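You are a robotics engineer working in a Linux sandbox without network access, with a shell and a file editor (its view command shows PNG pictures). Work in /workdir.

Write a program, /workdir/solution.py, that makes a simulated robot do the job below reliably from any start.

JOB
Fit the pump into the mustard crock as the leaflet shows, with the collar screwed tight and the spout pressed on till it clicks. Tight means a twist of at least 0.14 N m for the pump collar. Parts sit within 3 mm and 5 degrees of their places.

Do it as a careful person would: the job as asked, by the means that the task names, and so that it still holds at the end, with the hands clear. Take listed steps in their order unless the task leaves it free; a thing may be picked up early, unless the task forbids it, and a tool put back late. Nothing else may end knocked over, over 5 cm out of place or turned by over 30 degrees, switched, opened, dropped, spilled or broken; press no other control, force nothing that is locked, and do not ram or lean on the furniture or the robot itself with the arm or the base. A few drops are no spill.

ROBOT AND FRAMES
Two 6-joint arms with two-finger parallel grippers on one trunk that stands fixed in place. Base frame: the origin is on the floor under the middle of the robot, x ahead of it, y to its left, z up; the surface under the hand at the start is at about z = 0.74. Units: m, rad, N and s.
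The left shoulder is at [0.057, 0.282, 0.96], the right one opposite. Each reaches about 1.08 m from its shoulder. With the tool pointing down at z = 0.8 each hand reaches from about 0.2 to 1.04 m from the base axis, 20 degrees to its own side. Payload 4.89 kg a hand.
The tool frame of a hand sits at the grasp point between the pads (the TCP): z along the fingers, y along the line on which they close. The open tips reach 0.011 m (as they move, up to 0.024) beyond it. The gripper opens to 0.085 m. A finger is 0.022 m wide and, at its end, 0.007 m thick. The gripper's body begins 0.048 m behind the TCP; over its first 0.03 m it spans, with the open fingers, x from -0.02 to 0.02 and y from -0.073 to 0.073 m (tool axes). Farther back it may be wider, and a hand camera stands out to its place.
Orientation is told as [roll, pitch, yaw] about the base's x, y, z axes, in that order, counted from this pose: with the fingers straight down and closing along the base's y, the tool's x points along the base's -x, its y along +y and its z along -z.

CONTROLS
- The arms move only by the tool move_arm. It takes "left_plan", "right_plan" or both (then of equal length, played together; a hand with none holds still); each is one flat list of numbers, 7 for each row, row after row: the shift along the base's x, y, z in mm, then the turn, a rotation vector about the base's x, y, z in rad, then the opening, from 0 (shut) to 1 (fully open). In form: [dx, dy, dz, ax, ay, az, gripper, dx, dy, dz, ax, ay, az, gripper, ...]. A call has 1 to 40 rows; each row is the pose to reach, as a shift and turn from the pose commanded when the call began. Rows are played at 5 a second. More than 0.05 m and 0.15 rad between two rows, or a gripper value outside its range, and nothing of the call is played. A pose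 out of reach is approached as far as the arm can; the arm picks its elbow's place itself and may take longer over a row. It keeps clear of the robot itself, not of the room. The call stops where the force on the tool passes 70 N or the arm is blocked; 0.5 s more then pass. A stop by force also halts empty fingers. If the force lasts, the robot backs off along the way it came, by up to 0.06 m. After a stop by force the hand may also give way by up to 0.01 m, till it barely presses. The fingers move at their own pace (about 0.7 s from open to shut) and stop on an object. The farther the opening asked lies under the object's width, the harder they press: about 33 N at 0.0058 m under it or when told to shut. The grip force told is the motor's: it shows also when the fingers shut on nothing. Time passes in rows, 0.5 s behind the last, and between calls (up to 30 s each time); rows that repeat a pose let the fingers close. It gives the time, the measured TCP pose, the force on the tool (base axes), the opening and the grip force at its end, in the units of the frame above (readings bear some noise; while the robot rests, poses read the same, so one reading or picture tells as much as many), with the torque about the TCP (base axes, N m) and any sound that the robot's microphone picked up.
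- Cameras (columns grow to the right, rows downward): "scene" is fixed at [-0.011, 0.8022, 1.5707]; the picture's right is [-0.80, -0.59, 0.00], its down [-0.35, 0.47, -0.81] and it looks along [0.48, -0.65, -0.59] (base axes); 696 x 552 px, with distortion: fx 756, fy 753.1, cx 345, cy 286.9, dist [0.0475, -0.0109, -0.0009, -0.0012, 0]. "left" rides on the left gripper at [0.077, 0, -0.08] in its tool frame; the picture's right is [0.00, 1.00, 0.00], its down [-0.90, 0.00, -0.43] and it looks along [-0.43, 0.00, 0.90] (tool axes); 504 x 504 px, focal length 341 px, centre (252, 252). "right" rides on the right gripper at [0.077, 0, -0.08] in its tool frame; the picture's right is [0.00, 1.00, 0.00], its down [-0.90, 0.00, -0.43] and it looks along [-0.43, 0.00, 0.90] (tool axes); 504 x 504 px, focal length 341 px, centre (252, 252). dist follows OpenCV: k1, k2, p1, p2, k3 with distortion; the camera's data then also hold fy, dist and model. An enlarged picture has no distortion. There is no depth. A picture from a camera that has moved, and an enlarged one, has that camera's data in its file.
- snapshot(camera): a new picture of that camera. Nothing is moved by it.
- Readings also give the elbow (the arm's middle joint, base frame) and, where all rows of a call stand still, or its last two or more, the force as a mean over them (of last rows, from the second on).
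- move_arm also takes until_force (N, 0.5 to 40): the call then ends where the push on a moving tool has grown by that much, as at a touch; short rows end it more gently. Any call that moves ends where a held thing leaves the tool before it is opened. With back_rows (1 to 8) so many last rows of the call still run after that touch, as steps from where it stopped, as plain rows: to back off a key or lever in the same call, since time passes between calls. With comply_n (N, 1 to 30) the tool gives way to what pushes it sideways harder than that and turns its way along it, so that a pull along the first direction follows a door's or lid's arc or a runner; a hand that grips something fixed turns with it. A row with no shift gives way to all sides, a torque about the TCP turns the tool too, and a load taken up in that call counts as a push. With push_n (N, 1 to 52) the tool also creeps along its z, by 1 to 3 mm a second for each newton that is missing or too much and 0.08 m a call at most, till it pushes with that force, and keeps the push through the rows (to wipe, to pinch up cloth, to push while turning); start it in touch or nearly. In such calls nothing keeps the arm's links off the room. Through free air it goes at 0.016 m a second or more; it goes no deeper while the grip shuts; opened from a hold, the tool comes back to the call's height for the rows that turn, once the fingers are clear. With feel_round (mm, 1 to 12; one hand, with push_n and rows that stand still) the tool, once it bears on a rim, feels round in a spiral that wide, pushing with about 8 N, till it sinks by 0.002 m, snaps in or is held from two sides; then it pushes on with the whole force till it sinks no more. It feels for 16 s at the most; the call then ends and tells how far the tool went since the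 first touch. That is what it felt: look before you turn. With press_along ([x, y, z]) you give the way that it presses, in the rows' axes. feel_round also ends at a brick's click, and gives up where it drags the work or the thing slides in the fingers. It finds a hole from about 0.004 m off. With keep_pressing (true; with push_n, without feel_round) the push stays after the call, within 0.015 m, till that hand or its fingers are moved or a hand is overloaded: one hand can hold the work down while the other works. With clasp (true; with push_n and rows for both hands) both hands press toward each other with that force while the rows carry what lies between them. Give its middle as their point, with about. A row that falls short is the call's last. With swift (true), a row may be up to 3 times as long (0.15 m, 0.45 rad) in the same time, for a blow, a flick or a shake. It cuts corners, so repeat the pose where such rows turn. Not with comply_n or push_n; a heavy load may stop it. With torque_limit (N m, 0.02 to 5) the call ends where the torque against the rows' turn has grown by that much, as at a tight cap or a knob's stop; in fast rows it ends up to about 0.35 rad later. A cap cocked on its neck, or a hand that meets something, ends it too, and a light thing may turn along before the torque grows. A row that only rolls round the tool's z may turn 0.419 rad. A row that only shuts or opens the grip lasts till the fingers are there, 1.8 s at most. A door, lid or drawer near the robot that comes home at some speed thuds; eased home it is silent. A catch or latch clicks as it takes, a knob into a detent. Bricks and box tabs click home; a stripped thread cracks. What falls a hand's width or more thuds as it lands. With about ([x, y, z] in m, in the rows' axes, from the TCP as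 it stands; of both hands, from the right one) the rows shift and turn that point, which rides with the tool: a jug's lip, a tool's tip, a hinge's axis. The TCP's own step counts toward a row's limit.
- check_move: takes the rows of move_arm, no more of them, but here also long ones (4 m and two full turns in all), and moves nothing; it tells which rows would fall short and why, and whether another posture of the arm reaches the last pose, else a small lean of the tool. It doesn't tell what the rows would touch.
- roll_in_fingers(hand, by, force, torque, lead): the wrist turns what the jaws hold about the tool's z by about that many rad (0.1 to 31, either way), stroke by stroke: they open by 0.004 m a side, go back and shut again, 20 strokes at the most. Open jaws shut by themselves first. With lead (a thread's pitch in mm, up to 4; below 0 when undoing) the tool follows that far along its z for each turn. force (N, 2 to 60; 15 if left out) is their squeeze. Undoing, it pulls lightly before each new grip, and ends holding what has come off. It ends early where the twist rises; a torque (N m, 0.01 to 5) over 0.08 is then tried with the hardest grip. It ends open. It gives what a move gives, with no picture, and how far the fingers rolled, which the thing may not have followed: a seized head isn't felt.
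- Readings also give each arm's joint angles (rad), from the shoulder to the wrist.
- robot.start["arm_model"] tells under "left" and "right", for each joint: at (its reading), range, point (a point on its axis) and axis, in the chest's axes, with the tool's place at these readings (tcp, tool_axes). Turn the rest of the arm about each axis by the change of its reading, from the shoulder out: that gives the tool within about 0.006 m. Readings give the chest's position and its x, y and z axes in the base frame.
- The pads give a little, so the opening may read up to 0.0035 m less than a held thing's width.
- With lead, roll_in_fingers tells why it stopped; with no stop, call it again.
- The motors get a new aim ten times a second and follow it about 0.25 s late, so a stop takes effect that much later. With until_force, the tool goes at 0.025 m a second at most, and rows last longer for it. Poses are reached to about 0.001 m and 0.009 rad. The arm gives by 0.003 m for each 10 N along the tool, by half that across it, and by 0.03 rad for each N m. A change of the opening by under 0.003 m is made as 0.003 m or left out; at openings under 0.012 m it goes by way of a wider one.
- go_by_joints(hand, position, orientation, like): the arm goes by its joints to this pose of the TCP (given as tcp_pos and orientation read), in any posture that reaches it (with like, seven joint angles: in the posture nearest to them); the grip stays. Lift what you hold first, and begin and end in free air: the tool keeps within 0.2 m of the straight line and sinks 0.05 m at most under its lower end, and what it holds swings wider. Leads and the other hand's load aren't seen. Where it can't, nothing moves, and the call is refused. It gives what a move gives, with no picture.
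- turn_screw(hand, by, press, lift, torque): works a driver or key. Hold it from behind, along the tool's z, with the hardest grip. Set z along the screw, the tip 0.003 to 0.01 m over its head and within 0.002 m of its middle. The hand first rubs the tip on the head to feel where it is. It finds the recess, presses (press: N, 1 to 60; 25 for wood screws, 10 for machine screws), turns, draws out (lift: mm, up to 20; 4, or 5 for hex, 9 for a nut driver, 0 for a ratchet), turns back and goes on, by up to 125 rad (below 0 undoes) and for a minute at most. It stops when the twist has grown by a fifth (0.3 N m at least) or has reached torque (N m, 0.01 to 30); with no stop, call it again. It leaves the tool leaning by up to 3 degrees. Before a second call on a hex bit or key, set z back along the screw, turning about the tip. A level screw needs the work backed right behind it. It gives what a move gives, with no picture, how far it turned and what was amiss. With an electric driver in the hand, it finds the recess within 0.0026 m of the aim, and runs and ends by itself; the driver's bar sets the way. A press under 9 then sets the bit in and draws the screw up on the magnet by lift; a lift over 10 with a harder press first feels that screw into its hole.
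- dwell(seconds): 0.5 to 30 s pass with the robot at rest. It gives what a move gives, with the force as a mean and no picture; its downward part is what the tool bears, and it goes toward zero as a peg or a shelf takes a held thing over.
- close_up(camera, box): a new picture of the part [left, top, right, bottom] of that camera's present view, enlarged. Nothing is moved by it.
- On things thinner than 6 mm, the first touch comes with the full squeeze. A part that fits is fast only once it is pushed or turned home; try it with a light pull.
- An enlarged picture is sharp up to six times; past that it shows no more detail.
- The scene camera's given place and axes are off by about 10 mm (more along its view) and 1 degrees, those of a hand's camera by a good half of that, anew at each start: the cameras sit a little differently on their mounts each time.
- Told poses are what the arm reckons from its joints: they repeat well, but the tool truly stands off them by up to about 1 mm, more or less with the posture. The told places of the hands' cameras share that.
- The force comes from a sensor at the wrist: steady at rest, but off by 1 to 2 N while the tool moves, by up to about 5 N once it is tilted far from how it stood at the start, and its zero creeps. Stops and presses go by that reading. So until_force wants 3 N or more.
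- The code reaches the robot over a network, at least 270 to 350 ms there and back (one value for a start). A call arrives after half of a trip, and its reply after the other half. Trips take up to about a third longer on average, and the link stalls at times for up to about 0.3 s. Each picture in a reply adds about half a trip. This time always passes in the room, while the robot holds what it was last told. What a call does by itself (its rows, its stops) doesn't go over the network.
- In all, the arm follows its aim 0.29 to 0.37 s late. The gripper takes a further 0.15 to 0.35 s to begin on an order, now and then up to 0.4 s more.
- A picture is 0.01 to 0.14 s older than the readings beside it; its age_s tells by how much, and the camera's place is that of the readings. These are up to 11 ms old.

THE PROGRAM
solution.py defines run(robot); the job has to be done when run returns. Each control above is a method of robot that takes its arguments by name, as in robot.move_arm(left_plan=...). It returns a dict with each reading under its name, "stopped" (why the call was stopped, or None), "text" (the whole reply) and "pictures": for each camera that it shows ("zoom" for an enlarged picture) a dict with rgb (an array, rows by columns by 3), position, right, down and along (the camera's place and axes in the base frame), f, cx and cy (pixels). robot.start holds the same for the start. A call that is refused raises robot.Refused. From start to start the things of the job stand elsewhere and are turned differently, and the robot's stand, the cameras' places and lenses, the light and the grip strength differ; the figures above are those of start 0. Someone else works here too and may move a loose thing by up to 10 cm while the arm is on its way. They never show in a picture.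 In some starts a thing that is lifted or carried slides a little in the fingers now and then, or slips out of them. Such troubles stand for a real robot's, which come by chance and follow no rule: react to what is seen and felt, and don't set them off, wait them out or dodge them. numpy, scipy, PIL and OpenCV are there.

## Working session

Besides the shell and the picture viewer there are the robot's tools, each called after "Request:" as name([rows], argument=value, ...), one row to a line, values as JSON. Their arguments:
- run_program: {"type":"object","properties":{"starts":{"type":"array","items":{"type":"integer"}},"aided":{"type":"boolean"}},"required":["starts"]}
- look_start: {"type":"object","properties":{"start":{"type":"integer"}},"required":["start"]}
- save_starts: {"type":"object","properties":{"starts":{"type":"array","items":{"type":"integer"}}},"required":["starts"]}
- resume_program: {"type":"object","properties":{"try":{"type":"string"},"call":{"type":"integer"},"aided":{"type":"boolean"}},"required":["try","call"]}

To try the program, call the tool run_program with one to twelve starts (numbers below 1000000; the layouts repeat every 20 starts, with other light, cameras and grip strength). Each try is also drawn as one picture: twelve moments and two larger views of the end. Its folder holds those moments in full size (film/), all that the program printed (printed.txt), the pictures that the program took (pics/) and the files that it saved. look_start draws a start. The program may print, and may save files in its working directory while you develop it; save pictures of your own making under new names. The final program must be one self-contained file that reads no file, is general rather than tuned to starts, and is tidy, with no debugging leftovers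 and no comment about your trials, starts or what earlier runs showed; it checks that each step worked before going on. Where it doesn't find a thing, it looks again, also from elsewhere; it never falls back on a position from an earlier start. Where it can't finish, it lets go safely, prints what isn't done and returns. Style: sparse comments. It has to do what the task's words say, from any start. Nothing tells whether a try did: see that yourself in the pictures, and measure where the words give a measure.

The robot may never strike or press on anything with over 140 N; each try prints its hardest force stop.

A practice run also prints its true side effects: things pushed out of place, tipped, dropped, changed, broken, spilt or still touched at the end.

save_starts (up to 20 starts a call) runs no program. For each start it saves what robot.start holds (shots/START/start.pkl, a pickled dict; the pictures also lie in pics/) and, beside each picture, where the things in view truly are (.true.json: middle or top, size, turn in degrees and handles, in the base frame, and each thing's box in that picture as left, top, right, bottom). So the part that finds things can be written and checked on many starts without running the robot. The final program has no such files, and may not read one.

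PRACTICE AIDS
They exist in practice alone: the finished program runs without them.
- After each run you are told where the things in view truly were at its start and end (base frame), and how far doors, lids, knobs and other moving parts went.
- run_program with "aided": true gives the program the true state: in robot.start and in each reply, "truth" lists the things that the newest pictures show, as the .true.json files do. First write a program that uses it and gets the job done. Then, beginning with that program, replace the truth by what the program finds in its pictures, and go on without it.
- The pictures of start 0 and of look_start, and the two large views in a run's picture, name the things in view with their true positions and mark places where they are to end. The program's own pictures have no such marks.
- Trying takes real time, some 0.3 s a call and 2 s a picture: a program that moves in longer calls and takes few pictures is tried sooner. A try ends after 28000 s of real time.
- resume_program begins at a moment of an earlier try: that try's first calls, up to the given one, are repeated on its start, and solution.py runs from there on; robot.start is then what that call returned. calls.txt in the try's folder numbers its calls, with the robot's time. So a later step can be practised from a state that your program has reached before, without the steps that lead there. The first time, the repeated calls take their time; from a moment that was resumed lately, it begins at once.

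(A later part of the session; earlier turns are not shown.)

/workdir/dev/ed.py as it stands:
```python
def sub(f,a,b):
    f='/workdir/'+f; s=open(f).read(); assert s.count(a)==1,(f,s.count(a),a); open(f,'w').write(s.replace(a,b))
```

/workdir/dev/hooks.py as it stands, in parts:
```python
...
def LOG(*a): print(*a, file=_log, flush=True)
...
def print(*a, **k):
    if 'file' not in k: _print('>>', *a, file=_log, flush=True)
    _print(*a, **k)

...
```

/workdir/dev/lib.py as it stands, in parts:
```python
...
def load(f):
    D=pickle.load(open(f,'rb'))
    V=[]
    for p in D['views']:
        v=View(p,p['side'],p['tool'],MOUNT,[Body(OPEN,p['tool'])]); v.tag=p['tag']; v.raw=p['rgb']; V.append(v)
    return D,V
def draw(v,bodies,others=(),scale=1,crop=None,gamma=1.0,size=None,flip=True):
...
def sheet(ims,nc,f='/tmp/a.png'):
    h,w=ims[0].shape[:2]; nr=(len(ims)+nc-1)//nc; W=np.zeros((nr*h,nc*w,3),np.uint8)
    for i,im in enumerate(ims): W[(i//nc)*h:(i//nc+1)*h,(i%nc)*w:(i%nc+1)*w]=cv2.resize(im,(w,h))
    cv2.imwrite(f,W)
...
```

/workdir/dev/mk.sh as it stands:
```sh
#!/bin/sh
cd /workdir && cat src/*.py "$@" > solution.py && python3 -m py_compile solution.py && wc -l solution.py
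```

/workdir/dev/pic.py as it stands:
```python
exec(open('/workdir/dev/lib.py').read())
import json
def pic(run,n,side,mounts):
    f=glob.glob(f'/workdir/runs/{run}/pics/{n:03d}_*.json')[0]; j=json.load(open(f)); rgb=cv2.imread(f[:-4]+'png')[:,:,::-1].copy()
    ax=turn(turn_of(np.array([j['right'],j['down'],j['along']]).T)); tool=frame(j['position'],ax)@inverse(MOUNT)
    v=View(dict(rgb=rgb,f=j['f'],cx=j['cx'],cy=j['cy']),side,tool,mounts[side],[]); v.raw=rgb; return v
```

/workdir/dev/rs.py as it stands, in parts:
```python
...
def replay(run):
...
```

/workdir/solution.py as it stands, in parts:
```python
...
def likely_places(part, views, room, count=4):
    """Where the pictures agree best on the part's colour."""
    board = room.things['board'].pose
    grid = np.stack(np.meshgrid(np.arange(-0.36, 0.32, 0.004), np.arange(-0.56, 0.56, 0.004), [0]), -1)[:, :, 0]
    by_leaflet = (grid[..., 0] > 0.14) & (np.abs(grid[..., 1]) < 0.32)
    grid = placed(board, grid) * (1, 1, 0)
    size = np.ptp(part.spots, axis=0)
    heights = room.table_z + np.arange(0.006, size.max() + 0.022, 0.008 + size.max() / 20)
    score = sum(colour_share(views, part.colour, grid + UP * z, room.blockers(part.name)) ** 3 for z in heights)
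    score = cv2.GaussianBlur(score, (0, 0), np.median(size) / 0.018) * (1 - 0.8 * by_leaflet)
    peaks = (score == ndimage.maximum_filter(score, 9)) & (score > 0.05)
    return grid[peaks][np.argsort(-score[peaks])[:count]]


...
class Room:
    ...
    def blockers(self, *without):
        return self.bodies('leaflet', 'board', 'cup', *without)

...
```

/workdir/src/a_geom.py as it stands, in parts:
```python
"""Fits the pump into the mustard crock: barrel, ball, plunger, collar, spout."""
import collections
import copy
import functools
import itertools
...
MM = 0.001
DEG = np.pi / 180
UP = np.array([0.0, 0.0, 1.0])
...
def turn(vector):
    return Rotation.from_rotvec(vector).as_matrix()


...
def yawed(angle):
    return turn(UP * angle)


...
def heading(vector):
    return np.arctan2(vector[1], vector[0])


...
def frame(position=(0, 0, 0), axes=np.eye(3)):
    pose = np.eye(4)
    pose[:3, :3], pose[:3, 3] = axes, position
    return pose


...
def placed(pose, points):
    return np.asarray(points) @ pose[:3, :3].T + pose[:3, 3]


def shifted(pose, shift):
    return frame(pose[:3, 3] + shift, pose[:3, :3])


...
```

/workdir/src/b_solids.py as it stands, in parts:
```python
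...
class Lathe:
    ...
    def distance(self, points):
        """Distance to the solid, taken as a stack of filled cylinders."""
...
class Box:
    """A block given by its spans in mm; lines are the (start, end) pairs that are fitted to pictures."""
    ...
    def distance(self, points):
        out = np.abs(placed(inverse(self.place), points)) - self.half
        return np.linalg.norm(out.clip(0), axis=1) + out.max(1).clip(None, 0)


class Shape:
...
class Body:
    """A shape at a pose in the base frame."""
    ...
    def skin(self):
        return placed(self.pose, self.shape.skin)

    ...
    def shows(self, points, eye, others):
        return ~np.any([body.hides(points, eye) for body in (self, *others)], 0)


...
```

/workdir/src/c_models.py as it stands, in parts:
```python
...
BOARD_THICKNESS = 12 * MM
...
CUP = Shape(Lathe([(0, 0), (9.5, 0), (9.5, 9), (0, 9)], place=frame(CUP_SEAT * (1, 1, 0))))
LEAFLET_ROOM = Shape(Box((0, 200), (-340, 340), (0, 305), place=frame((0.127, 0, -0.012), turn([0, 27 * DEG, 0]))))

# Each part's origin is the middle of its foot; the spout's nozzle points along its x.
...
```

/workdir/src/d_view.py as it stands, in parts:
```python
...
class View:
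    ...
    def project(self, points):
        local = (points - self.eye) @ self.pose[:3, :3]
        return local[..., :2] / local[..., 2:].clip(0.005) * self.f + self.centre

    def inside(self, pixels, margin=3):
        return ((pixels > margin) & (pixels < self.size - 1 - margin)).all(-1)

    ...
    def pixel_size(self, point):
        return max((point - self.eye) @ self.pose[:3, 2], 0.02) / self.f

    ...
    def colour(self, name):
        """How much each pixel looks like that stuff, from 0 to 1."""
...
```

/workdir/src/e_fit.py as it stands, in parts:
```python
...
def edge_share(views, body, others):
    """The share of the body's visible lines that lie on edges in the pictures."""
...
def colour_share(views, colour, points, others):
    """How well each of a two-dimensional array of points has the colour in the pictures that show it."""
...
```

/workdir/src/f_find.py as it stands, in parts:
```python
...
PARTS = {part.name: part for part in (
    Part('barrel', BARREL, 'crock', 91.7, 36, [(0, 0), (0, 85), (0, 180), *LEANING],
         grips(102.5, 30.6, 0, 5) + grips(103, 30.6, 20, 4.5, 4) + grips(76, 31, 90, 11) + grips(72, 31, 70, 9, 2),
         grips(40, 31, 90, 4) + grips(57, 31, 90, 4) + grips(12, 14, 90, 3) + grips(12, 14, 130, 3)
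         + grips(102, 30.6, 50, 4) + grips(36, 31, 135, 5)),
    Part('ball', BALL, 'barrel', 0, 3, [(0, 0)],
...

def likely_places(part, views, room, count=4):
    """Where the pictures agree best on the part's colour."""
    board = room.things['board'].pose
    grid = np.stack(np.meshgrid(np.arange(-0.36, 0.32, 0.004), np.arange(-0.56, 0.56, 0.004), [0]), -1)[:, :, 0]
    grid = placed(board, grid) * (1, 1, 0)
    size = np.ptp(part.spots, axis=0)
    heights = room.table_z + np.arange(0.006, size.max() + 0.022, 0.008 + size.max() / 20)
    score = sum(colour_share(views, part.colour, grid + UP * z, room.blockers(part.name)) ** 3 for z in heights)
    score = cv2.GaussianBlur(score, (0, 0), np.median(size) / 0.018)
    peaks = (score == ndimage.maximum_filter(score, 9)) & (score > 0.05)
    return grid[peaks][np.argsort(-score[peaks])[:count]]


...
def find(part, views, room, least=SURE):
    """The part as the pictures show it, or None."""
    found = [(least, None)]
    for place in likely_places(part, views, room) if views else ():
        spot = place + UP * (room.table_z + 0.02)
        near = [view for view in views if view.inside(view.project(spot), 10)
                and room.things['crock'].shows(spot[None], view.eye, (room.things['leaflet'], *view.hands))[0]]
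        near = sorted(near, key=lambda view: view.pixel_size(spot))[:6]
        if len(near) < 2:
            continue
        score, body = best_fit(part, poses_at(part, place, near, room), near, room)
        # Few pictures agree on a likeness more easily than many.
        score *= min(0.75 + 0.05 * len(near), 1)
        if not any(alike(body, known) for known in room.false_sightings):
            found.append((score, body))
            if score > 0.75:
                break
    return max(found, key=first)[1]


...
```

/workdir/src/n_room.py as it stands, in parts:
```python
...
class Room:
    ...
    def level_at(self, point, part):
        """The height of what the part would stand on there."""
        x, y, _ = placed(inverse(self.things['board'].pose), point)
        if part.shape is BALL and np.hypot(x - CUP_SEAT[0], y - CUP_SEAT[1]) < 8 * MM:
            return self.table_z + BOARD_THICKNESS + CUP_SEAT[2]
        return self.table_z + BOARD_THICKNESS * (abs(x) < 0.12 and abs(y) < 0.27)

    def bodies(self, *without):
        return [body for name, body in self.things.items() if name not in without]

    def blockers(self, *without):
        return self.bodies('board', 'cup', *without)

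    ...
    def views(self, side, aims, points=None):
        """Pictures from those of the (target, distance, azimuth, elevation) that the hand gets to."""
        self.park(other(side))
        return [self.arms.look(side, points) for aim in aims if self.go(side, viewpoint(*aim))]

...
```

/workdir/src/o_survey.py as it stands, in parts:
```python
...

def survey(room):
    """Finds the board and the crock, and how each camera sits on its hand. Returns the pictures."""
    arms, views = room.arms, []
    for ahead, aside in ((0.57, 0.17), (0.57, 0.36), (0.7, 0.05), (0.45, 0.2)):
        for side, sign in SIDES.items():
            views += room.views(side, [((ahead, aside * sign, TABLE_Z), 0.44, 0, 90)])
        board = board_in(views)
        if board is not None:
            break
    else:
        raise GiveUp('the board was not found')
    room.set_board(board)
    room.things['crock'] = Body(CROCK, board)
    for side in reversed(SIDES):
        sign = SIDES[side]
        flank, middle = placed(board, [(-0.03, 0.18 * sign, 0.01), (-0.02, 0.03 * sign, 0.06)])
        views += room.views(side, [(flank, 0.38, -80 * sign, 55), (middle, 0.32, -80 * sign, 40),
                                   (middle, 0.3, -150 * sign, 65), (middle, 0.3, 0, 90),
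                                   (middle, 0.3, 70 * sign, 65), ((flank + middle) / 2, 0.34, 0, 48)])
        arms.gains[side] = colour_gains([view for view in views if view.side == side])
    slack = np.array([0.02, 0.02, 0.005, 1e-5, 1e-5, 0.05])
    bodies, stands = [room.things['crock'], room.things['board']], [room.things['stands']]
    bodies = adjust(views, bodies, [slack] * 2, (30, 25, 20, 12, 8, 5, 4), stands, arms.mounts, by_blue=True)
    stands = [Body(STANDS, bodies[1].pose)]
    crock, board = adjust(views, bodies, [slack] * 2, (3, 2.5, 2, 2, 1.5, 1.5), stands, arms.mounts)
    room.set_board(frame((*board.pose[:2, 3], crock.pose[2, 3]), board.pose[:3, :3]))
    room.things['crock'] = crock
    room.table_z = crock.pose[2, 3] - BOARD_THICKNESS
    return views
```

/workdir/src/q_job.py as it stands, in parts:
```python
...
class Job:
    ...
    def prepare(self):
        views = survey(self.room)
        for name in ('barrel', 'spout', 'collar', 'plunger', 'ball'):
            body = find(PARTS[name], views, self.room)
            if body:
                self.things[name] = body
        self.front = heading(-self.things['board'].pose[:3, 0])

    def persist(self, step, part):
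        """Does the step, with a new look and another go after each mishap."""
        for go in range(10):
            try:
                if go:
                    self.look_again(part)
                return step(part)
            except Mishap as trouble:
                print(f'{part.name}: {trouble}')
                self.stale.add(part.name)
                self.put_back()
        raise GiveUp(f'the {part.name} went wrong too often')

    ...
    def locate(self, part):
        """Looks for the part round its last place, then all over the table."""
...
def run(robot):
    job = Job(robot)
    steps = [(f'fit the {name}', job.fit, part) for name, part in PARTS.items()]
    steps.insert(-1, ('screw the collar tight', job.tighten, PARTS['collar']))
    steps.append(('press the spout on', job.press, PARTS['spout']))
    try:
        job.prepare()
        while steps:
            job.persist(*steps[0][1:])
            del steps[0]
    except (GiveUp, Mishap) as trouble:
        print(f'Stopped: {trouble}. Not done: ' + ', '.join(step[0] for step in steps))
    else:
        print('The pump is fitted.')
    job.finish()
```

View /tmp/a.png

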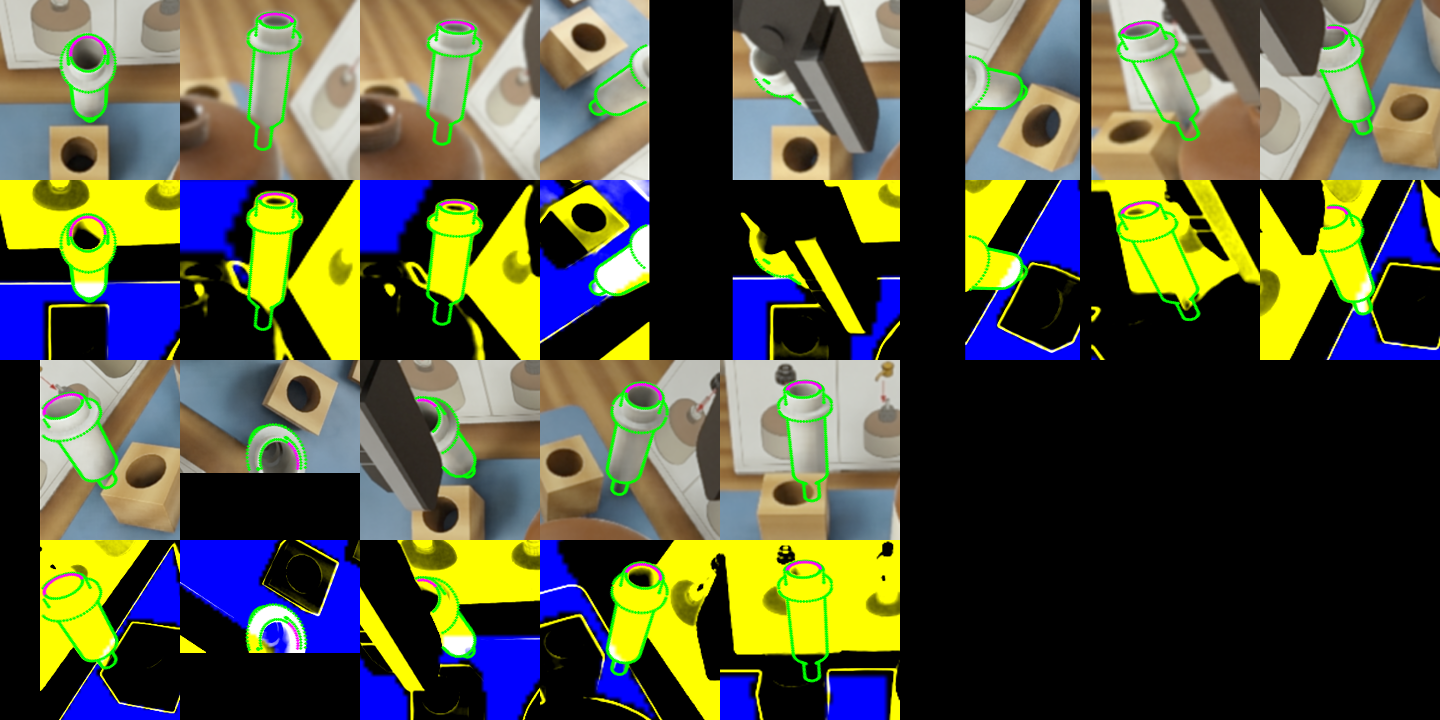

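```bash
cd /workdir; cat > /tmp/e1.py <<'E'
exec(open('/workdir/dev/ed.py').read())
sub('src/n_room.py',"self.bodies('board', 'cup', *without)","self.bodies('leaflet', 'board', 'cup', *without)")
sub('src/f_find.py',"""def likely_places(part, views, room, count=4):
    \"\"\"Where the pictures agree best on the part's colour.\"\"\"
""","""def likely_places(part, views, room):
    \"\"\"The places where pictures agree on the part's colour, the best first, each with its nearest pictures.\"\"\"
""")
sub('src/f_find.py',"""    grid = placed(board, grid) * (1, 1, 0)
""","""    by_leaflet = (grid[..., 0] > 0.14) & (np.abs(grid[..., 1]) < 0.32)
    grid = placed(board, grid) * (1, 1, 0)
""")
sub('src/f_find.py',"np.median(size) / 0.018)","np.median(size) / 0.018) * (1 - 0.8 * by_leaflet)")
sub('src/f_find.py',"""    return grid[peaks][np.argsort(-score[peaks])[:count]]
""","""    for place in grid[peaks][np.argsort(-score[peaks])]:
        spot = place + UP * (room.table_z + 0.02)
        near = [view for view in views if view.inside(view.project(spot), 10)
                and room.things['crock'].shows(spot[None], view.eye, (room.things['leaflet'], *view.hands))[0]]
        if len(near) > 1:
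            yield place, sorted(near, key=lambda view: view.pixel_size(spot))[:6]
""")
sub('src/f_find.py',"""    for place in likely_places(part, views, room) if views else ():
        spot = place + UP * (room.table_z + 0.02)
        near = [view for view in views if view.inside(view.project(spot), 10)
                and room.things['crock'].shows(spot[None], view.eye, (room.things['leaflet'], *view.hands))[0]]
        near = sorted(near, key=lambda view: view.pixel_size(spot))[:6]
        if len(near) < 2:
            continue
""","""    for place, near in itertools.islice(likely_places(part, views, room), 4 if views else 0):
""")
E
python3 /tmp/e1.py; L=$(ls -d runs/029_start* runs/030_start* runs/028_start* runs/027_start*); A=$(echo "$L" | awk 'NR%2'); B=$(echo "$L" | awk 'NR%2==0'); export OMP_NUM_THREADS=1; python3 dev/rs.py x $A > /tmp/0.txt 2>&1 & python3 dev/rs.py x $B > /tmp/1.txt 2>&1; wait; cat /tmp/0.txt /tmp/1.txt | sort | cut -c10- | sed 's/ \[.*\]//; s/\/0.00//g; s/ | [a-z]* / /g' | paste - - 
```

```text
400 0.89 0.86 0.87 0.91/0.52 0.83 14s	401 0.89/0.60 0.88 0.87 0.83/0.54 0.78 14s
402 0.90/0.65 0.85 0.86 0.92/0.68 0.79 22s	403 0.84/0.55 0.87 0.88 0.87/0.61 0.74/0.59 20s
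404 0.86 0.87 0.86 0.86/0.56 0.79 18s	405 0.87/0.49 0.88 0.86 0.78/0.50 0.81 15s
409 0.91 0.89/0.56 0.88 0.91/0.71 0.76 17s	411 0.90 0.90/0.67 0.85 0.91/0.55 0.75 13s
417 0.88 0.87/0.69 0.89 0.90/0.68 0.77 17s	429 0.93 0.83/0.53 0.84 0.88/0.65 0.81 17s
431 0.86 0.89/0.67 0.86 0.90/0.44 0.85 13s	437 0.91 0.84/0.64 0.89 0.92/0.69 0.75 17s
406 0.91 0.88 0.88 0.90/0.66 0.77 15s	407 0.90 0.85 0.87 0.73/0.62 0.77 26s
408 0.87 0.85 0.85 0.84/0.57 0.73 13s	410 0.91 0.85 0.89 0.91/0.68 0.82 17s
411 0.90 0.88/0.67 0.85 0.91/0.47 0.76 13s	412 0.90 0.84 0.88 0.93/0.63 0.77 18s
413 0.87/0.51 0.85 0.88/0.31 0.88/0.56 0.76 20s	414 0.91 0.82 0.89 0.91/0.72 0.82 17s
415 0.88 0.88 0.90 0.92/0.57 0.76 13s	416 0.89 0.87/0.64 0.87 0.77/0.53 0.78 18s
418 0.88 0.88 0.86 0.86/0.65 0.74/0.16 13s	431 0.85 0.88/0.68 0.85 0.90/0.56 0.87 13s
1000 0.86 0.86 0.88 0.88/0.49 0.77 12s	1001 0.85/0.53 0.87 0.86 0.75/0.49 0.73/0.55 15s
1002 0.89/0.53 0.86 0.87 0.91/0.60 0.72/0.59 20s	1003 0.85/0.48 0.85 0.87 0.88/0.62 0.79 18s
1004 0.87 0.87 0.86 0.91/0.64 0.77 18s	1005 0.87/0.45 0.87 0.86 0.72/0.62 0.80 29s
1006 0.87 0.88 0.88 0.88/0.52 0.73/0.34 14s	1007 0.90 0.86 0.89 0.71/0.52 0.79 31s
1008 0.85/0.39 0.88 0.85 0.85/0.55 0.69 13s	1009 0.91 0.85/0.65 0.86 0.90/0.63 0.81 17s
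1010 0.88 0.87 0.86 0.92/0.70 0.84 17s	1011 0.91 0.91/0.69 0.89 0.91/0.48 0.79 13s
1012 0.86 0.86 0.86 0.88/0.59 0.75 17s	1013 0.85 0.88 0.89 0.90/0.73 0.78 16s
1014 0.91 0.84 0.90 0.91/0.72 0.76 18s	1015 0.85 0.88 0.87 0.87/0.52 0.85 13s
1016 0.89 0.87/0.65 0.87 0.77/0.54 0.82 18s	1017 0.90 0.88/0.68 0.89 0.89/0.71 0.78 16s
1018 0.91 0.88 0.86 0.88/0.63 0.86 13s	1019 0.89/0.55 0.86 0.88 0.88/0.64 0.77 14s
2020 0.86 0.83 0.88 0.90/0.57 0.78 12s	2021 0.88/0.60 0.87 0.87 0.83/0.58 0.80 13s
2022 0.90/0.59 0.88 0.88 0.92/0.62 0.78 18s	2023 0.84 0.84 0.87 0.87/0.65 0.68/0.23 17s
```

```bash
cd /workdir; cat > /tmp/e1.py <<'E'
exec(open('/workdir/dev/ed.py').read())
sub('src/a_geom.py',"import collections\n","import collections\nimport contextlib\n")
sub('src/q_job.py',"""        self.front = heading(-self.things['board'].pose[:3, 0])
""","""        self.front = heading(-self.things['board'].pose[:3, 0])
        for name, part in PARTS.items():
            if name not in self.things:
                with contextlib.suppress(Mishap, GiveUp):
                    self.locate(part)
""")
sub('src/q_job.py',"""            except Mishap as trouble:
                print(f'{part.name}""","""            except (Mishap, ValueError) as trouble:
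                print(f'{part.name}""")
sub('src/q_job.py',"    except (GiveUp, Mishap) as trouble:\n        print(f'Stopped","    except Exception as trouble:\n        print(f'Stopped")
E
python3 /tmp/e1.py; cat > dev/fault.py <<'E'

# spoils the survey's results
_find3 = find; _frng = []
def find(part, views, room, *a):
    b = _find3(part, views, room, *a)
    if a or b is None: return b
    if not _frng: _frng.append(np.random.default_rng(int(views[0].rgb.sum())))
    r = _frng[0]; u = r.random()
    if u < 0.2: LOG('>> FAULT none', part.name); return None
    if u < 0.45:
        for _ in range(50):
            p = placed(room.things['board'].pose, (r.uniform(-0.33, 0.3), r.uniform(-0.5, 0.5), 0))
            c = Body(b.shape, frame((*p[:2], room.level_at(p, part)), yawed(r.uniform(0, 6.3))))
            if min(x.distance(c.skin()) for x in room.bodies('board')) > 0.005: break
        LOG('>> FAULT false', part.name, c.middle * 1000); return c
    return b
E
cat >> dev/hooks.py <<'E'
def _tb(cls, name):
    f = getattr(cls, name)
    def g(self, *a):
        try: return f(self, *a)
        except (Mishap, GiveUp): raise
        except Exception: LOG(traceback.format_exc()); raise
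    setattr(cls, name, g)
for _n in ('fit', 'tighten', 'press', 'look_again', 'put_back', 'prepare'): _tb(Job, _n)
E
dev/mk.sh dev/hooks.py dev/fault.py
```

```text
1833 solution.py
```

Request:
run_program(starts=[500,503,505,506,509,514,515,516], aided=true)

```text
start 500: the program ran to its end; ended at 814 s after 430 calls; force stops 0; side effects: none; picture: runs/032_start500/film.png
truly, at the start (base frame, m): pump barrel middle [0.657, 0.18, 0.805], turned 132.0 degrees; valve ball middle [0.532, 0.125, 0.767], turned -90.0 degrees; pump plunger middle [0.526, 0.229, 0.798], turned -143.0 degrees; pump collar middle [0.638, -0.191, 0.769], turned 14.0 degrees; pump spout middle [0.509, -0.211, 0.767], turned 101.0 degrees; mustard crock middle [0.592, -0.015, 0.809], turned -90.0 degrees; blue prep board middle [0.592, -0.015, 0.771], turned -90.0 degrees
truly, at the end (base frame, m): pump plunger middle [0.591, -0.016, 0.873], turned -144.0 degrees; pump collar middle [0.592, -0.016, 0.872], turned 21.0 degrees; pump spout middle [0.568, -0.015, 0.92], turned -91.0 degrees
spout: it is not where it was
The pump is fitted.

start 503: the program ran to its end; ended at 949 s after 489 calls; force stops 0; side effects: none; picture: runs/032_start503/film.png
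truly, at the start (base frame, m): pump barrel middle [0.691, 0.03, 0.805], turned 41.0 degrees; valve ball middle [0.532, 0.025, 0.767], turned -90.0 degrees; pump plunger middle [0.539, 0.138, 0.798], turned -131.0 degrees; pump collar middle [0.631, -0.326, 0.769], turned 65.0 degrees; pump spout middle [0.485, -0.263, 0.767], turned -113.0 degrees; mustard crock middle [0.592, -0.115, 0.809], turned -90.0 degrees; blue prep board middle [0.592, -0.115, 0.771], turned -90.0 degrees; mustard pump leaflet middle [0.833, -0.061, 0.873], turned -90.0 degrees
truly, at the end (base frame, m): pump barrel middle [0.592, -0.115, 0.828], turned 42.0 degrees; pump plunger middle [0.592, -0.115, 0.873], turned -131.0 degrees; pump collar middle [0.592, -0.115, 0.872], turned 65.0 degrees; pump spout middle [0.569, -0.115, 0.92], turned -90.0 degrees
plunger: it is not where it was
collar: it is not where it was
The pump is fitted.

start 505: the program ran to its end; ended at 1174 s after 602 calls; force stops 0; side effects: none; picture: runs/032_start505/film.png
truly, at the start (base frame, m): pump barrel middle [0.646, 0.226, 0.793], turned 161.0 degrees; valve ball middle [0.582, 0.075, 0.767], turned -90.0 degrees; pump plunger middle [0.46, -0.087, 0.749], turned -93.0 degrees; pump collar middle [0.698, -0.194, 0.769], turned -109.0 degrees; pump spout middle [0.561, -0.2, 0.767], turned -179.0 degrees; mustard crock middle [0.642, -0.065, 0.809], turned -90.0 degrees; blue prep board middle [0.642, -0.065, 0.771], turned -90.0 degrees
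truly, at the end (base frame, m): pump barrel middle [0.642, -0.064, 0.828], turned 160.0 degrees; pump plunger middle [0.642, -0.064, 0.873], turned -139.0 degrees; pump collar middle [0.642, -0.064, 0.872], turned -148.0 degrees; pump spout middle [0.619, -0.064, 0.92], turned -90.0 degrees
barrel: it is not where it was
ball: it is not where it was
plunger: it is not where it was
collar: it is not where it was
collar: it is not where it was
The pump is fitted.

start 506: the program ran to its end; ended at 824 s after 431 calls; force stops 0; side effects: none; picture: runs/032_start506/film.png
truly, at the start (base frame, m): pump barrel middle [0.588, 0.365, 0.793], turned -71.0 degrees; valve ball middle [0.532, 0.225, 0.767], turned -90.0 degrees; pump plunger middle [0.518, 0.307, 0.798], turned 73.0 degrees; pump collar middle [0.623, -0.097, 0.769], turned -159.0 degrees; pump spout middle [0.532, -0.117, 0.767], turned 160.0 degrees; mustard crock middle [0.592, 0.085, 0.809], turned -90.0 degrees; blue prep board middle [0.592, 0.085, 0.771], turned -90.0 degrees; mustard pump leaflet middle [0.849, 0.131, 0.873], turned -94.0 degrees
truly, at the end (base frame, m): pump plunger middle [0.592, 0.085, 0.873], turned 78.0 degrees; pump collar middle [0.592, 0.085, 0.872], turned -152.0 degrees; pump spout middle [0.569, 0.085, 0.92], turned -90.0 degrees
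plunger: it slipped out of the fingers
spout: it is not where it was
The pump is fitted.

start 509: the program ran to its end; ended at 812 s after 415 calls; force stops 0; side effects: none; picture: runs/032_start509/film.png
truly, at the start (base frame, m): pump barrel middle [0.675, 0.277, 0.805], turned -81.0 degrees; valve ball middle [0.532, 0.175, 0.767], turned -90.0 degrees; pump plunger middle [0.478, -0.041, 0.798], turned -87.0 degrees; pump collar middle [0.688, -0.164, 0.769], turned 144.0 degrees; pump spout middle [0.445, -0.177, 0.752], turned -70.0 degrees; mustard crock middle [0.592, 0.035, 0.809], turned -90.0 degrees; blue prep board middle [0.592, 0.035, 0.771], turned -90.0 degrees; mustard pump leaflet middle [0.861, 0.019, 0.873], turned -90.0 degrees
truly, at the end (base frame, m): pump plunger middle [0.592, 0.034, 0.873], turned -78.0 degrees; pump collar middle [0.592, 0.035, 0.872], turned 153.0 degrees; pump spout middle [0.568, 0.034, 0.92], turned -90.0 degrees
collar: it is not where it was
spout: it is not where it was
The pump is fitted.

start 514: the program ran to its end; ended at 949 s after 475 calls; force stops 0; side effects: none; picture: runs/032_start514/film.png
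truly, at the start (base frame, m): pump barrel middle [0.684, 0.22, 0.793], turned -37.0 degrees; valve ball middle [0.582, 0.075, 0.767], turned -90.0 degrees; pump plunger middle [0.526, -0.157, 0.798], turned 31.0 degrees; pump collar middle [0.689, -0.313, 0.769], turned 180.0 degrees; pump spout middle [0.589, -0.301, 0.767], turned 102.0 degrees; mustard crock middle [0.642, -0.065, 0.809], turned -90.0 degrees; blue prep board middle [0.642, -0.065, 0.771], turned -90.0 degrees
truly, at the end (base frame, m): pump barrel middle [0.642, -0.065, 0.828], turned -36.0 degrees; valve ball middle [0.642, -0.065, 0.81], turned 17.0 degrees; pump plunger middle [0.643, -0.065, 0.873], turned 31.0 degrees; pump collar middle [0.643, -0.065, 0.872], turned -172.0 degrees; pump spout middle [0.619, -0.065, 0.92], turned -90.0 degrees
barrel: it is not where it was
ball: it is not where it was
The pump is fitted.

start 515: the program ran to its end; ended at 960 s after 508 calls; force stops 0; side effects: none; picture: runs/032_start515/film.png
truly, at the start (base frame, m): pump barrel middle [0.75, 0.176, 0.805], turned 93.0 degrees; valve ball middle [0.582, 0.175, 0.767], turned -90.0 degrees; pump plunger middle [0.587, 0.26, 0.798], turned -172.0 degrees; pump collar middle [0.71, -0.14, 0.769], turned -54.0 degrees; pump spout middle [0.605, -0.247, 0.767], turned 12.0 degrees; mustard crock middle [0.642, 0.035, 0.809], turned -90.0 degrees; blue prep board middle [0.642, 0.035, 0.771], turned -90.0 degrees
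truly, at the end (base frame, m): pump plunger middle [0.642, 0.035, 0.873], turned -172.0 degrees; pump collar middle [0.642, 0.035, 0.872], turned -51.0 degrees; pump spout middle [0.619, 0.035, 0.92], turned -90.0 degrees
barrel: it slipped out of the fingers
collar: it is not where it was
spout: it is not where it was
The pump is fitted.

start 516: the program ran to its end; ended at 3053 s after 1690 calls; force stops 0; side effects: none; picture: runs/032_start516/film.png
truly, at the start (base frame, m): pump barrel middle [0.698, 0.132, 0.805], turned -53.0 degrees; valve ball middle [0.532, 0.125, 0.767], turned -90.0 degrees; pump plunger middle [0.413, -0.009, 0.749], turned -99.0 degrees; pump collar middle [0.686, -0.136, 0.769], turned 74.0 degrees; pump spout middle [0.458, -0.259, 0.756], turned 1.0 degrees; mustard crock middle [0.592, -0.015, 0.809], turned -90.0 degrees; blue prep board middle [0.592, -0.015, 0.771], turned -90.0 degrees; mustard pump leaflet middle [0.852, 0.086, 0.873], turned -90.0 degrees
truly, at the end (base frame, m): pump barrel middle [0.735, 0.185, 0.758], turned -4.0 degrees; valve ball middle [0.532, 0.125, 0.767], turned -90.0 degrees; pump plunger middle [0.413, -0.009, 0.749], turned -99.0 degrees; pump collar middle [0.686, -0.136, 0.769], turned 74.0 degrees; pump spout middle [0.458, -0.259, 0.756], turned 1.0 degrees
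barrel: it slipped out of the fingers
barrel: there is no way to take it
barrel: it shows nowhere else
barrel: there is no way to take it
barrel: there is no way to take it
barrel: there is no way to take it
barrel: it shows nowhere else
barrel: there is no way to take it
barrel: there is no way to take it
barrel: there is no way to take it
Stopped: the barrel went wrong too often. Not done: fit the barrel, fit the ball, fit the plunger, fit the collar, screw the collar tight, fit the spout, press the spout on
```

```bash
cd /workdir; grep -c Traceback runs/032_start*/log.txt | tr '\n' ' '; head -34 runs/032_start516/log.txt | cut -c1-170; ls runs/032_start516/*.pkl | head -8 | tr '\n' ' '; cat dev/fv.py; python3 dev/fv.py runs/032_start516/find09.pkl runs/032_start516/find10.pkl
```

```text
runs/032_start500/log.txt:0 runs/032_start503/log.txt:0 runs/032_start505/log.txt:0 runs/032_start506/log.txt:0 runs/032_start509/log.txt:0 runs/032_start514/log.txt:0 runs/032_start515/log.txt:0 runs/032_start516/log.txt:0 >> FAULT false ball [ 605.3 -164.2  760.7]
found crock err [0.1 0.2 1.2] tilt 0.0/0
found barrel err [0.1 0.7 1.2] tilt 0.0/0
found ball err [  73.3 -289.1   -6.3] tilt 0.0/0
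found plunger err [-0.3 -0.3  1. ] tilt 94.3/94
found collar err [0.4 0.  1.2] tilt 0.0/0
found spout err [-0.1 -0.6  0.2] tilt 38.4/38 yaw 10.1
plan barrel left w31 open 51 pick lean 0 x [-1.  0.  0.] z [ 0.  0. -1.] place lean 0 0.7s
  glance o0 barrel m0.74 e0.80 err [-0.1  0.1  1.3] tilt 0.1/0
  glance o1 barrel m0.81 e0.82 err [-0.5  0.5  1.8] tilt 0.1/0
  grasp None gap 30.8
   [114] stop left stopped in row 1 (left hand): the held thing left the tool; the comman None [695.9 130.6 924.7] [0.0, -0.3, 0.0] -0.01
>> barrel: it slipped out of the fingers
  measure o2 seat barrel 2 m0.19 moved [-5.4 -5.4 -7.5] 4 off [-4.8 -5.2 -7.5] err [-146.4 -202.2   63.8] tilt 3.7/85 | guide [-0.2  0.2  1.2]  e0.70
  looked again None err [-0.2  0.2  1.2] tilt 0.3/0 []
>> confirm find06 0.95 err [-0.2  0.2  0.5] tilt 85.0/85
>> confirm find07 0.95 err [-0.2  0.2  0.5] tilt 85.0/85
located barrel None err [-0.2  0.2  0.5] tilt 85.0/85 [734.5 185.3 758.4]
plan none barrel 0.0s
>> barrel: there is no way to take it
  measure o4 seat barrel 2 m0.19 moved [-2.9 -6.2 -5.4] 4 off [-2.5 -5.8 -5.4] err [-144.7 -202.5   66. ] tilt 3.8/85 | guide [-0.1  0.2  1.2]  e0.68
  looked again None err [-0.1  0.2  1.2] tilt 0.3/0 []
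>> confirm find10 0.56 err [ -3.1 -15.4   0.5] tilt 85.0/85
>> confirm find11 0.64 err [ -2.3 -14.5   0.5] tilt 85.0/85
>> confirm find13 0.27 err [  20.9 -164.5   31.1] tilt 38.7/85
>> confirm find14 0.26 err [  20.4 -166.7   32.4] tilt 40.9/85
>> confirm find16 0.28 err [  14.5 -198.1   45.5] tilt 22.0/85
>> confirm find17 0.28 err [  14.2 -198.6   45.6] tilt 22.0/85
>> confirm find20 0.64 err [ -2.2 -12.4   0.5] tilt 85.0/85
>> confirm find21 0.63 err [ -2.2 -12.5   0.5] tilt 85.0/85
located barrel it shows nowhere else  None
>> barrel: it shows nowhere else
  measure o6 seat barrel 2 m0.19 moved [-3.9 -7.4 -8.5] 5 off [-3.6 -7.4 -8.5] err [-145.3 -202.9   62.8] tilt 5.0/85 | guide [-0.2  0.5  1.2]  e0.75
  looked again None err [-0.2  0.5  1.2] tilt 0.4/0 []
runs/032_start516/find04.pkl runs/032_start516/find05.pkl runs/032_start516/find06.pkl runs/032_start516/find07.pkl runs/032_start516/find08.pkl runs/032_start516/find09.pkl runs/032_start516/find10.pkl runs/032_start516/find11.pkl exec(open('/workdir/dev/lib.py').read())
ims=[]
for f in sys.argv[1:]:
    D,V,room=load3(f); t=D['truth'][D['part']]; p=np.array(t['centre']); print(t['centre'],t['tilt'],t['yaw'],len(V))
    for v in [v for v in V if v.inside(v.project(p),10)][:4]:
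        c=v.project(p); h=int(0.1/v.pixel_size(p)); im=((v.raw/255.)**0.75*255).astype(np.uint8)[:,:,::-1]
        im=cv2.warpAffine(np.ascontiguousarray(im),np.float32([[1,0,h-c[0]],[0,1,h-c[1]]]),(2*h,2*h))
        ims.append(cv2.resize(im,(300,300),interpolation=cv2.INTER_CUBIC)[::-1,::-1])
sheet(ims,4)
[0.735, 0.185, 0.758] 85 -4.0 16
[0.735, 0.185, 0.758] 85 -4.0 4
```

View /tmp/a.png

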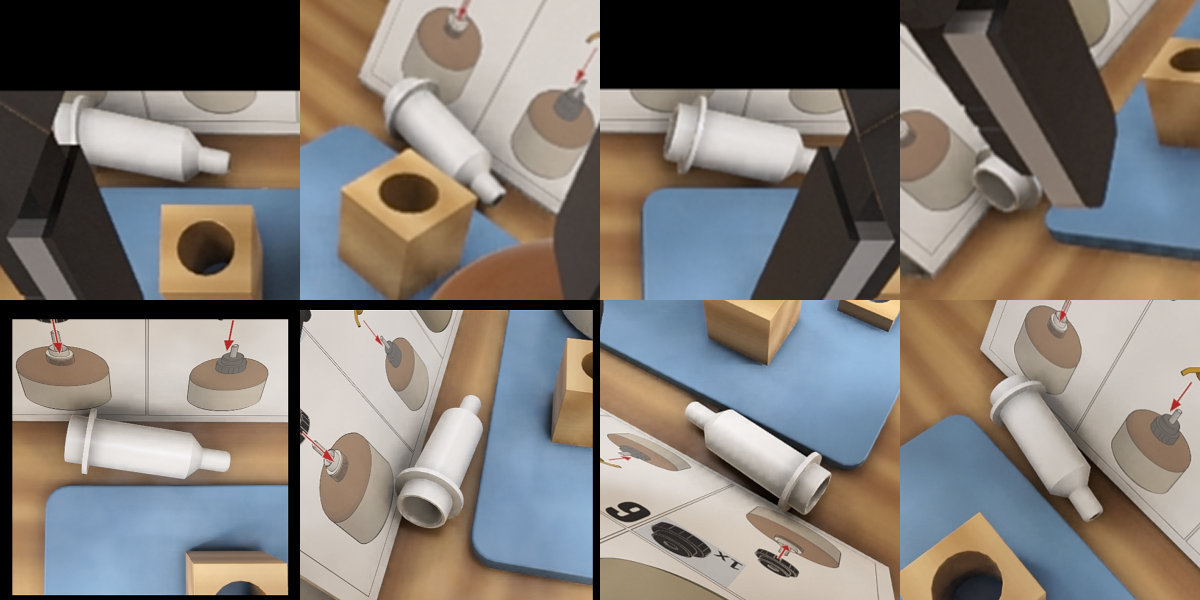

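```bash
cd /workdir; python3 - <<'E'
import json,glob
for s in range(20):
    T={}
    for f in glob.glob(f'shots/{s}/pics/*.true.json'):
        j=json.load(open(f)); j=j if isinstance(j,list) else j.get('things',j)
        for t in j: T[t['name']]=t
    l=T.get('mustard pump leaflet'); c=T['mustard crock']
    if s==0: print(l)
    if l: print(s,[round(a-b,3) for a,b in zip(l['centre'],c['centre'])],l['yaw'],l.get('size'),end=' | ')
E
python3 - <<'E'
import cv2,glob,numpy as np
fs=[f for f in sorted(glob.glob('/workdir/runs/032_start516/pics/0*.png')) if 'zoom' not in f and '000_' not in f][:14]
ims=[cv2.resize(cv2.imread(f)[::-1,::-1],(300,300),interpolation=cv2.INTER_AREA) for f in fs]; ims.append(cv2.resize(cv2.imread('/workdir/runs/032_start516/pics/000_scene.png'),(300,300)))
cv2.imwrite('/tmp/a.png',np.vstack([np.hstack(ims[i:i+5]) for i in (0,5,10)]))
E
```

```text
None
1 [0.242, 0.078, 0.064] -92.0 [0.42, 0.193, 0.265] | 2 [0.248, 0.047, 0.064] -86.0 [0.42, 0.193, 0.265] | 3 [0.241, 0.054, 0.064] -90.0 [0.42, 0.193, 0.265] | 5 [0.251, -0.042, 0.064] -86.0 [0.42, 0.193, 0.265] | 6 [0.257, 0.046, 0.064] -94.0 [0.42, 0.193, 0.265] | 10 [0.255, 0.047, 0.064] -91.0 [0.42, 0.193, 0.265] | 15 [0.261, 0.017, 0.064] -88.0 [0.42, 0.193, 0.265] | 16 [0.26, 0.1, 0.064] -90.0 [0.42, 0.193, 0.265] | 17 [0.272, 0.002, 0.064] -87.0 [0.42, 0.193, 0.265] | 19 [0.259, -0.057, 0.064] -83.0 [0.42, 0.193, 0.265] | 
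```

View /tmp/a.png

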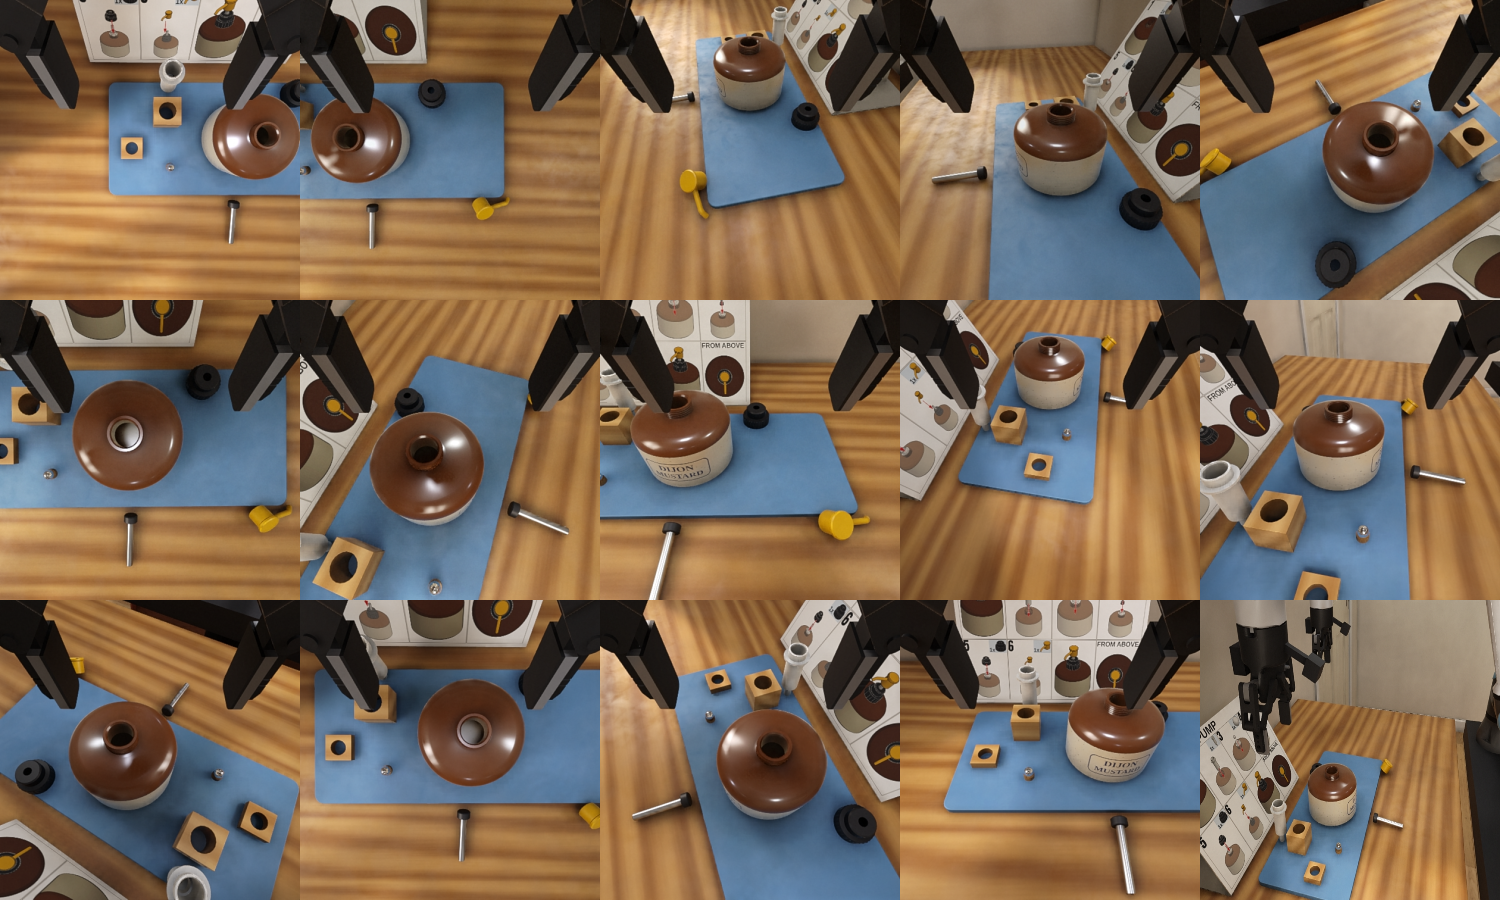

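```bash
cd /workdir; cat > /tmp/e1.py <<'E'
exec(open('/workdir/dev/ed.py').read())
sub('src/c_models.py',"""LEAFLET_ROOM = Shape(Box((0, 200), (-340, 340), (0, 305), place=frame((0.127, 0, -0.012), turn([0, 27 * DEG, 0]))))
""","""
# The leaflet's origin is the middle of its foot. Till it is measured, all the room behind the board is kept for it.
LEAFLET_FACE = frame(axes=turn([0, -63 * DEG, 0]))
LEAFLET_RIM = [(297, 210, 0), (0, 210, 0), (0, -210, 0), (297, -210, 0)]
LEAFLET = Shape(Box((0, 297), (-210, 210), (-175, 0), zip(LEAFLET_RIM, LEAFLET_RIM[1:]), LEAFLET_FACE))
LEAFLET_ROOM = Shape(Box((0, 305), (-340, 340), (-200, 0), place=shifted(LEAFLET_FACE, (0.127, 0, -BOARD_THICKNESS))))
""")
sub('src/o_survey.py',"""def survey(room):
    \"\"\"Finds the board and the crock,""","""def leaflet_in(views, room):
    \"\"\"The leaflet, where the pictures are white just inside its rim and not just outside; or None.\"\"\"
    rim = np.array([(0, y, 0) for y in range(-200, 201, 20)]
                   + [(x, y, 0) for x in range(20, 101, 20) for y in (-210, 210)])
    inward = np.c_[rim[:, 0] == 0, -np.sign(rim[:, 1]) * (rim[:, 0] > 0), rim[:, 2]]
    inside, outside = (placed(LEAFLET_FACE, (rim + step * inward) * MM).clip((-1, -1, 0)) for step in (5, -7))
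    grid = [(x, y, -BOARD_THICKNESS) for x in np.arange(0.13, 0.21, 0.003) for y in np.arange(-0.18, 0.18, 0.006)]
    board, found = room.things['board'].pose, []
    feet = placed(board, grid)
    for yaw in np.arange(-12, 13) * DEG:
        axes = board[:3, :3] @ yawed(yaw)
        white = [colour_share(views, 'white', feet[:, None] + points @ axes.T, room.blockers()).mean(1)
                 for points in (inside, outside)]
        found.append(max(zip(white[0] - white[1], (frame(foot, axes) for foot in feet)), key=first))
    contrast, pose = max(found, key=first)
    if contrast < 0.4:
        return None
    slack = np.array([0.004, 0.004, 1e-5, 1e-5, 1e-5, DEG])
    return fitted(views, Body(LEAFLET, pose), slack, (5, 4, 3, 2), room.bodies('leaflet'))


def survey(room):
    \"\"\"Finds the board, the crock and the leaflet,""")
sub('src/o_survey.py',"""    return views
""","""    room.things['leaflet'] = leaflet_in(views, room) or room.things['leaflet']
    return views
""")
E
python3 /tmp/e1.py; cat > /tmp/t.py <<'E'
__name__='x'
exec(open('/workdir/dev/rs.py').read())
TR={0:(.261,.024,-89),1:(.242,.078,-92),2:(.248,.047,-86),3:(.241,.054,-90),5:(.251,-.042,-86),6:(.257,.046,-94),7:(.266,-.008,-89),8:(.258,-.031,-88),9:(.269,-.016,-90),10:(.255,.047,-91),11:(.271,-.007,-88),12:(.262,-.039,-96),13:(.257,.122,-85),15:(.261,.017,-88),16:(.26,.1,-90),17:(.272,.002,-87),19:(.259,-.057,-83)}
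_f=fitted; _max=max
def fitted(views,body,*a):
    global G; G=body; return _f(views,body,*a)
_li=leaflet_in
def leaflet_in(views,room):
    global T; t=time.time(); r=_li(views,room); T=time.time()-t; return r
src=open('/workdir/src/o_survey.py').read()
ims=[]
for run in sys.argv[1:]:
    run=run.split('/')[-1]; V,room=replay(run); l=room.things['leaflet']; k=int(run.split('start')[1])%20
    if l.shape is not LEAFLET: print(run,'NONE'); continue
    c=placed(l.pose,(0.0965,0,0))-room.things['crock'].pose[:3,3]
    print(run[9:],(c[:2]-TR.get(k,(0,0))[:2])*1000,f'{heading(l.pose[:3,0])/DEG-90:.1f}',TR.get(k,(0,0,0))[2],'moved',(l.pose[:2,3]-G.pose[:2,3])*1000,f'e{edge_share(V,l,room.bodies("leaflet")):.2f} {T:.1f}s',flush=True)
    if '516' in run: sheet([draw(V[i],[l],room.bodies('leaflet'),size=375) for i in (0,2,5,7,8,11,12,13)],4)
E
sed -i 's/    if contrast < 0.4:/    print(round(contrast,2),end=" ")\n&/' src/o_survey.py; OMP_NUM_THREADS=1 python3 /tmp/t.py runs/032_start516 runs/029_start100[0-9] > /tmp/0.txt 2>&1 & OMP_NUM_THREADS=1 python3 /tmp/t.py runs/029_start101* runs/030_start101* > /tmp/1.txt 2>&1; wait; sed -i '/print(round(contrast/d' src/o_survey.py; cat /tmp/0.txt /tmp/1.txt
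```

```text
0.79 516 [2.43 0.23] -90.2 -90 moved [3.43 3.52] e0.81 2.1s
0.87 1000 [ 2.69 -0.1 ] -88.9 -89 moved [ 1.49 -2.01] e0.88 1.9s
0.88 1001 [ 2.86 -0.26] -91.7 -92 moved [ 3.42 -3.64] e0.83 1.9s
0.87 1002 [ 3.24 -1.49] -85.7 -86 moved [ 3.99 -2.82] e0.85 1.9s
0.81 1003 [ 2.58 -1.08] -89.7 -90 moved [ 2.28 -1.79] e0.84 1.8s
0.89 1004 [266.91 -12.02] -94.6 0 moved [1.54 1.07] e0.82 1.8s
0.89 1005 [1.9  1.05] -85.8 -86 moved [2.95 0.47] e0.88 1.7s
0.89 1006 [ 1.99 -1.31] -93.6 -94 moved [ 3.22 -3.64] e0.90 1.8s
0.91 1007 [ 2.86 -0.22] -88.8 -89 moved [0.68 1.59] e0.87 1.7s
0.84 1008 [ 2.81 -0.02] -87.8 -88 moved [1.59 1.75] e0.81 1.8s
0.87 1009 [2.68 1.13] -89.5 -90 moved [ 3.31 -4.07] e0.84 1.8s
0.89 1010 [ 2.59 -0.42] -90.9 -91 moved [ 4.3  -0.22] e0.84 2.0s
0.91 1011 [ 2.74 -0.04] -87.5 -88 moved [ 2.58 -0.05] e0.88 2.0s
0.86 1012 [ 3.08 -1.75] -95.8 -96 moved [ 3.41 -0.72] e0.86 1.8s
0.86 1013 [ 2.11 -0.05] -84.7 -85 moved [0.67 4.14] e0.91 1.9s
0.91 1014 [265.65 -21.6 ] -91.9 0 moved [ 3.31 -0.39] e0.83 1.9s
0.83 1015 [ 2.63 -0.26] -88.4 -88 moved [1.32 2.27] e0.84 1.9s
0.76 1016 [ 2.89 -0.86] -90.3 -90 moved [0.53 3.47] e0.80 1.8s
0.89 1017 [2.76 1.21] -86.3 -87 moved [0.57 2.38] e0.86 1.8s
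0.88 1018 [263.29 116.66] -92.6 0 moved [ 1.15 -4.88] e0.90 1.7s
0.9 1019 [3.2  1.07] -83.1 -83 moved [0.47 3.96] e0.87 1.8s
```

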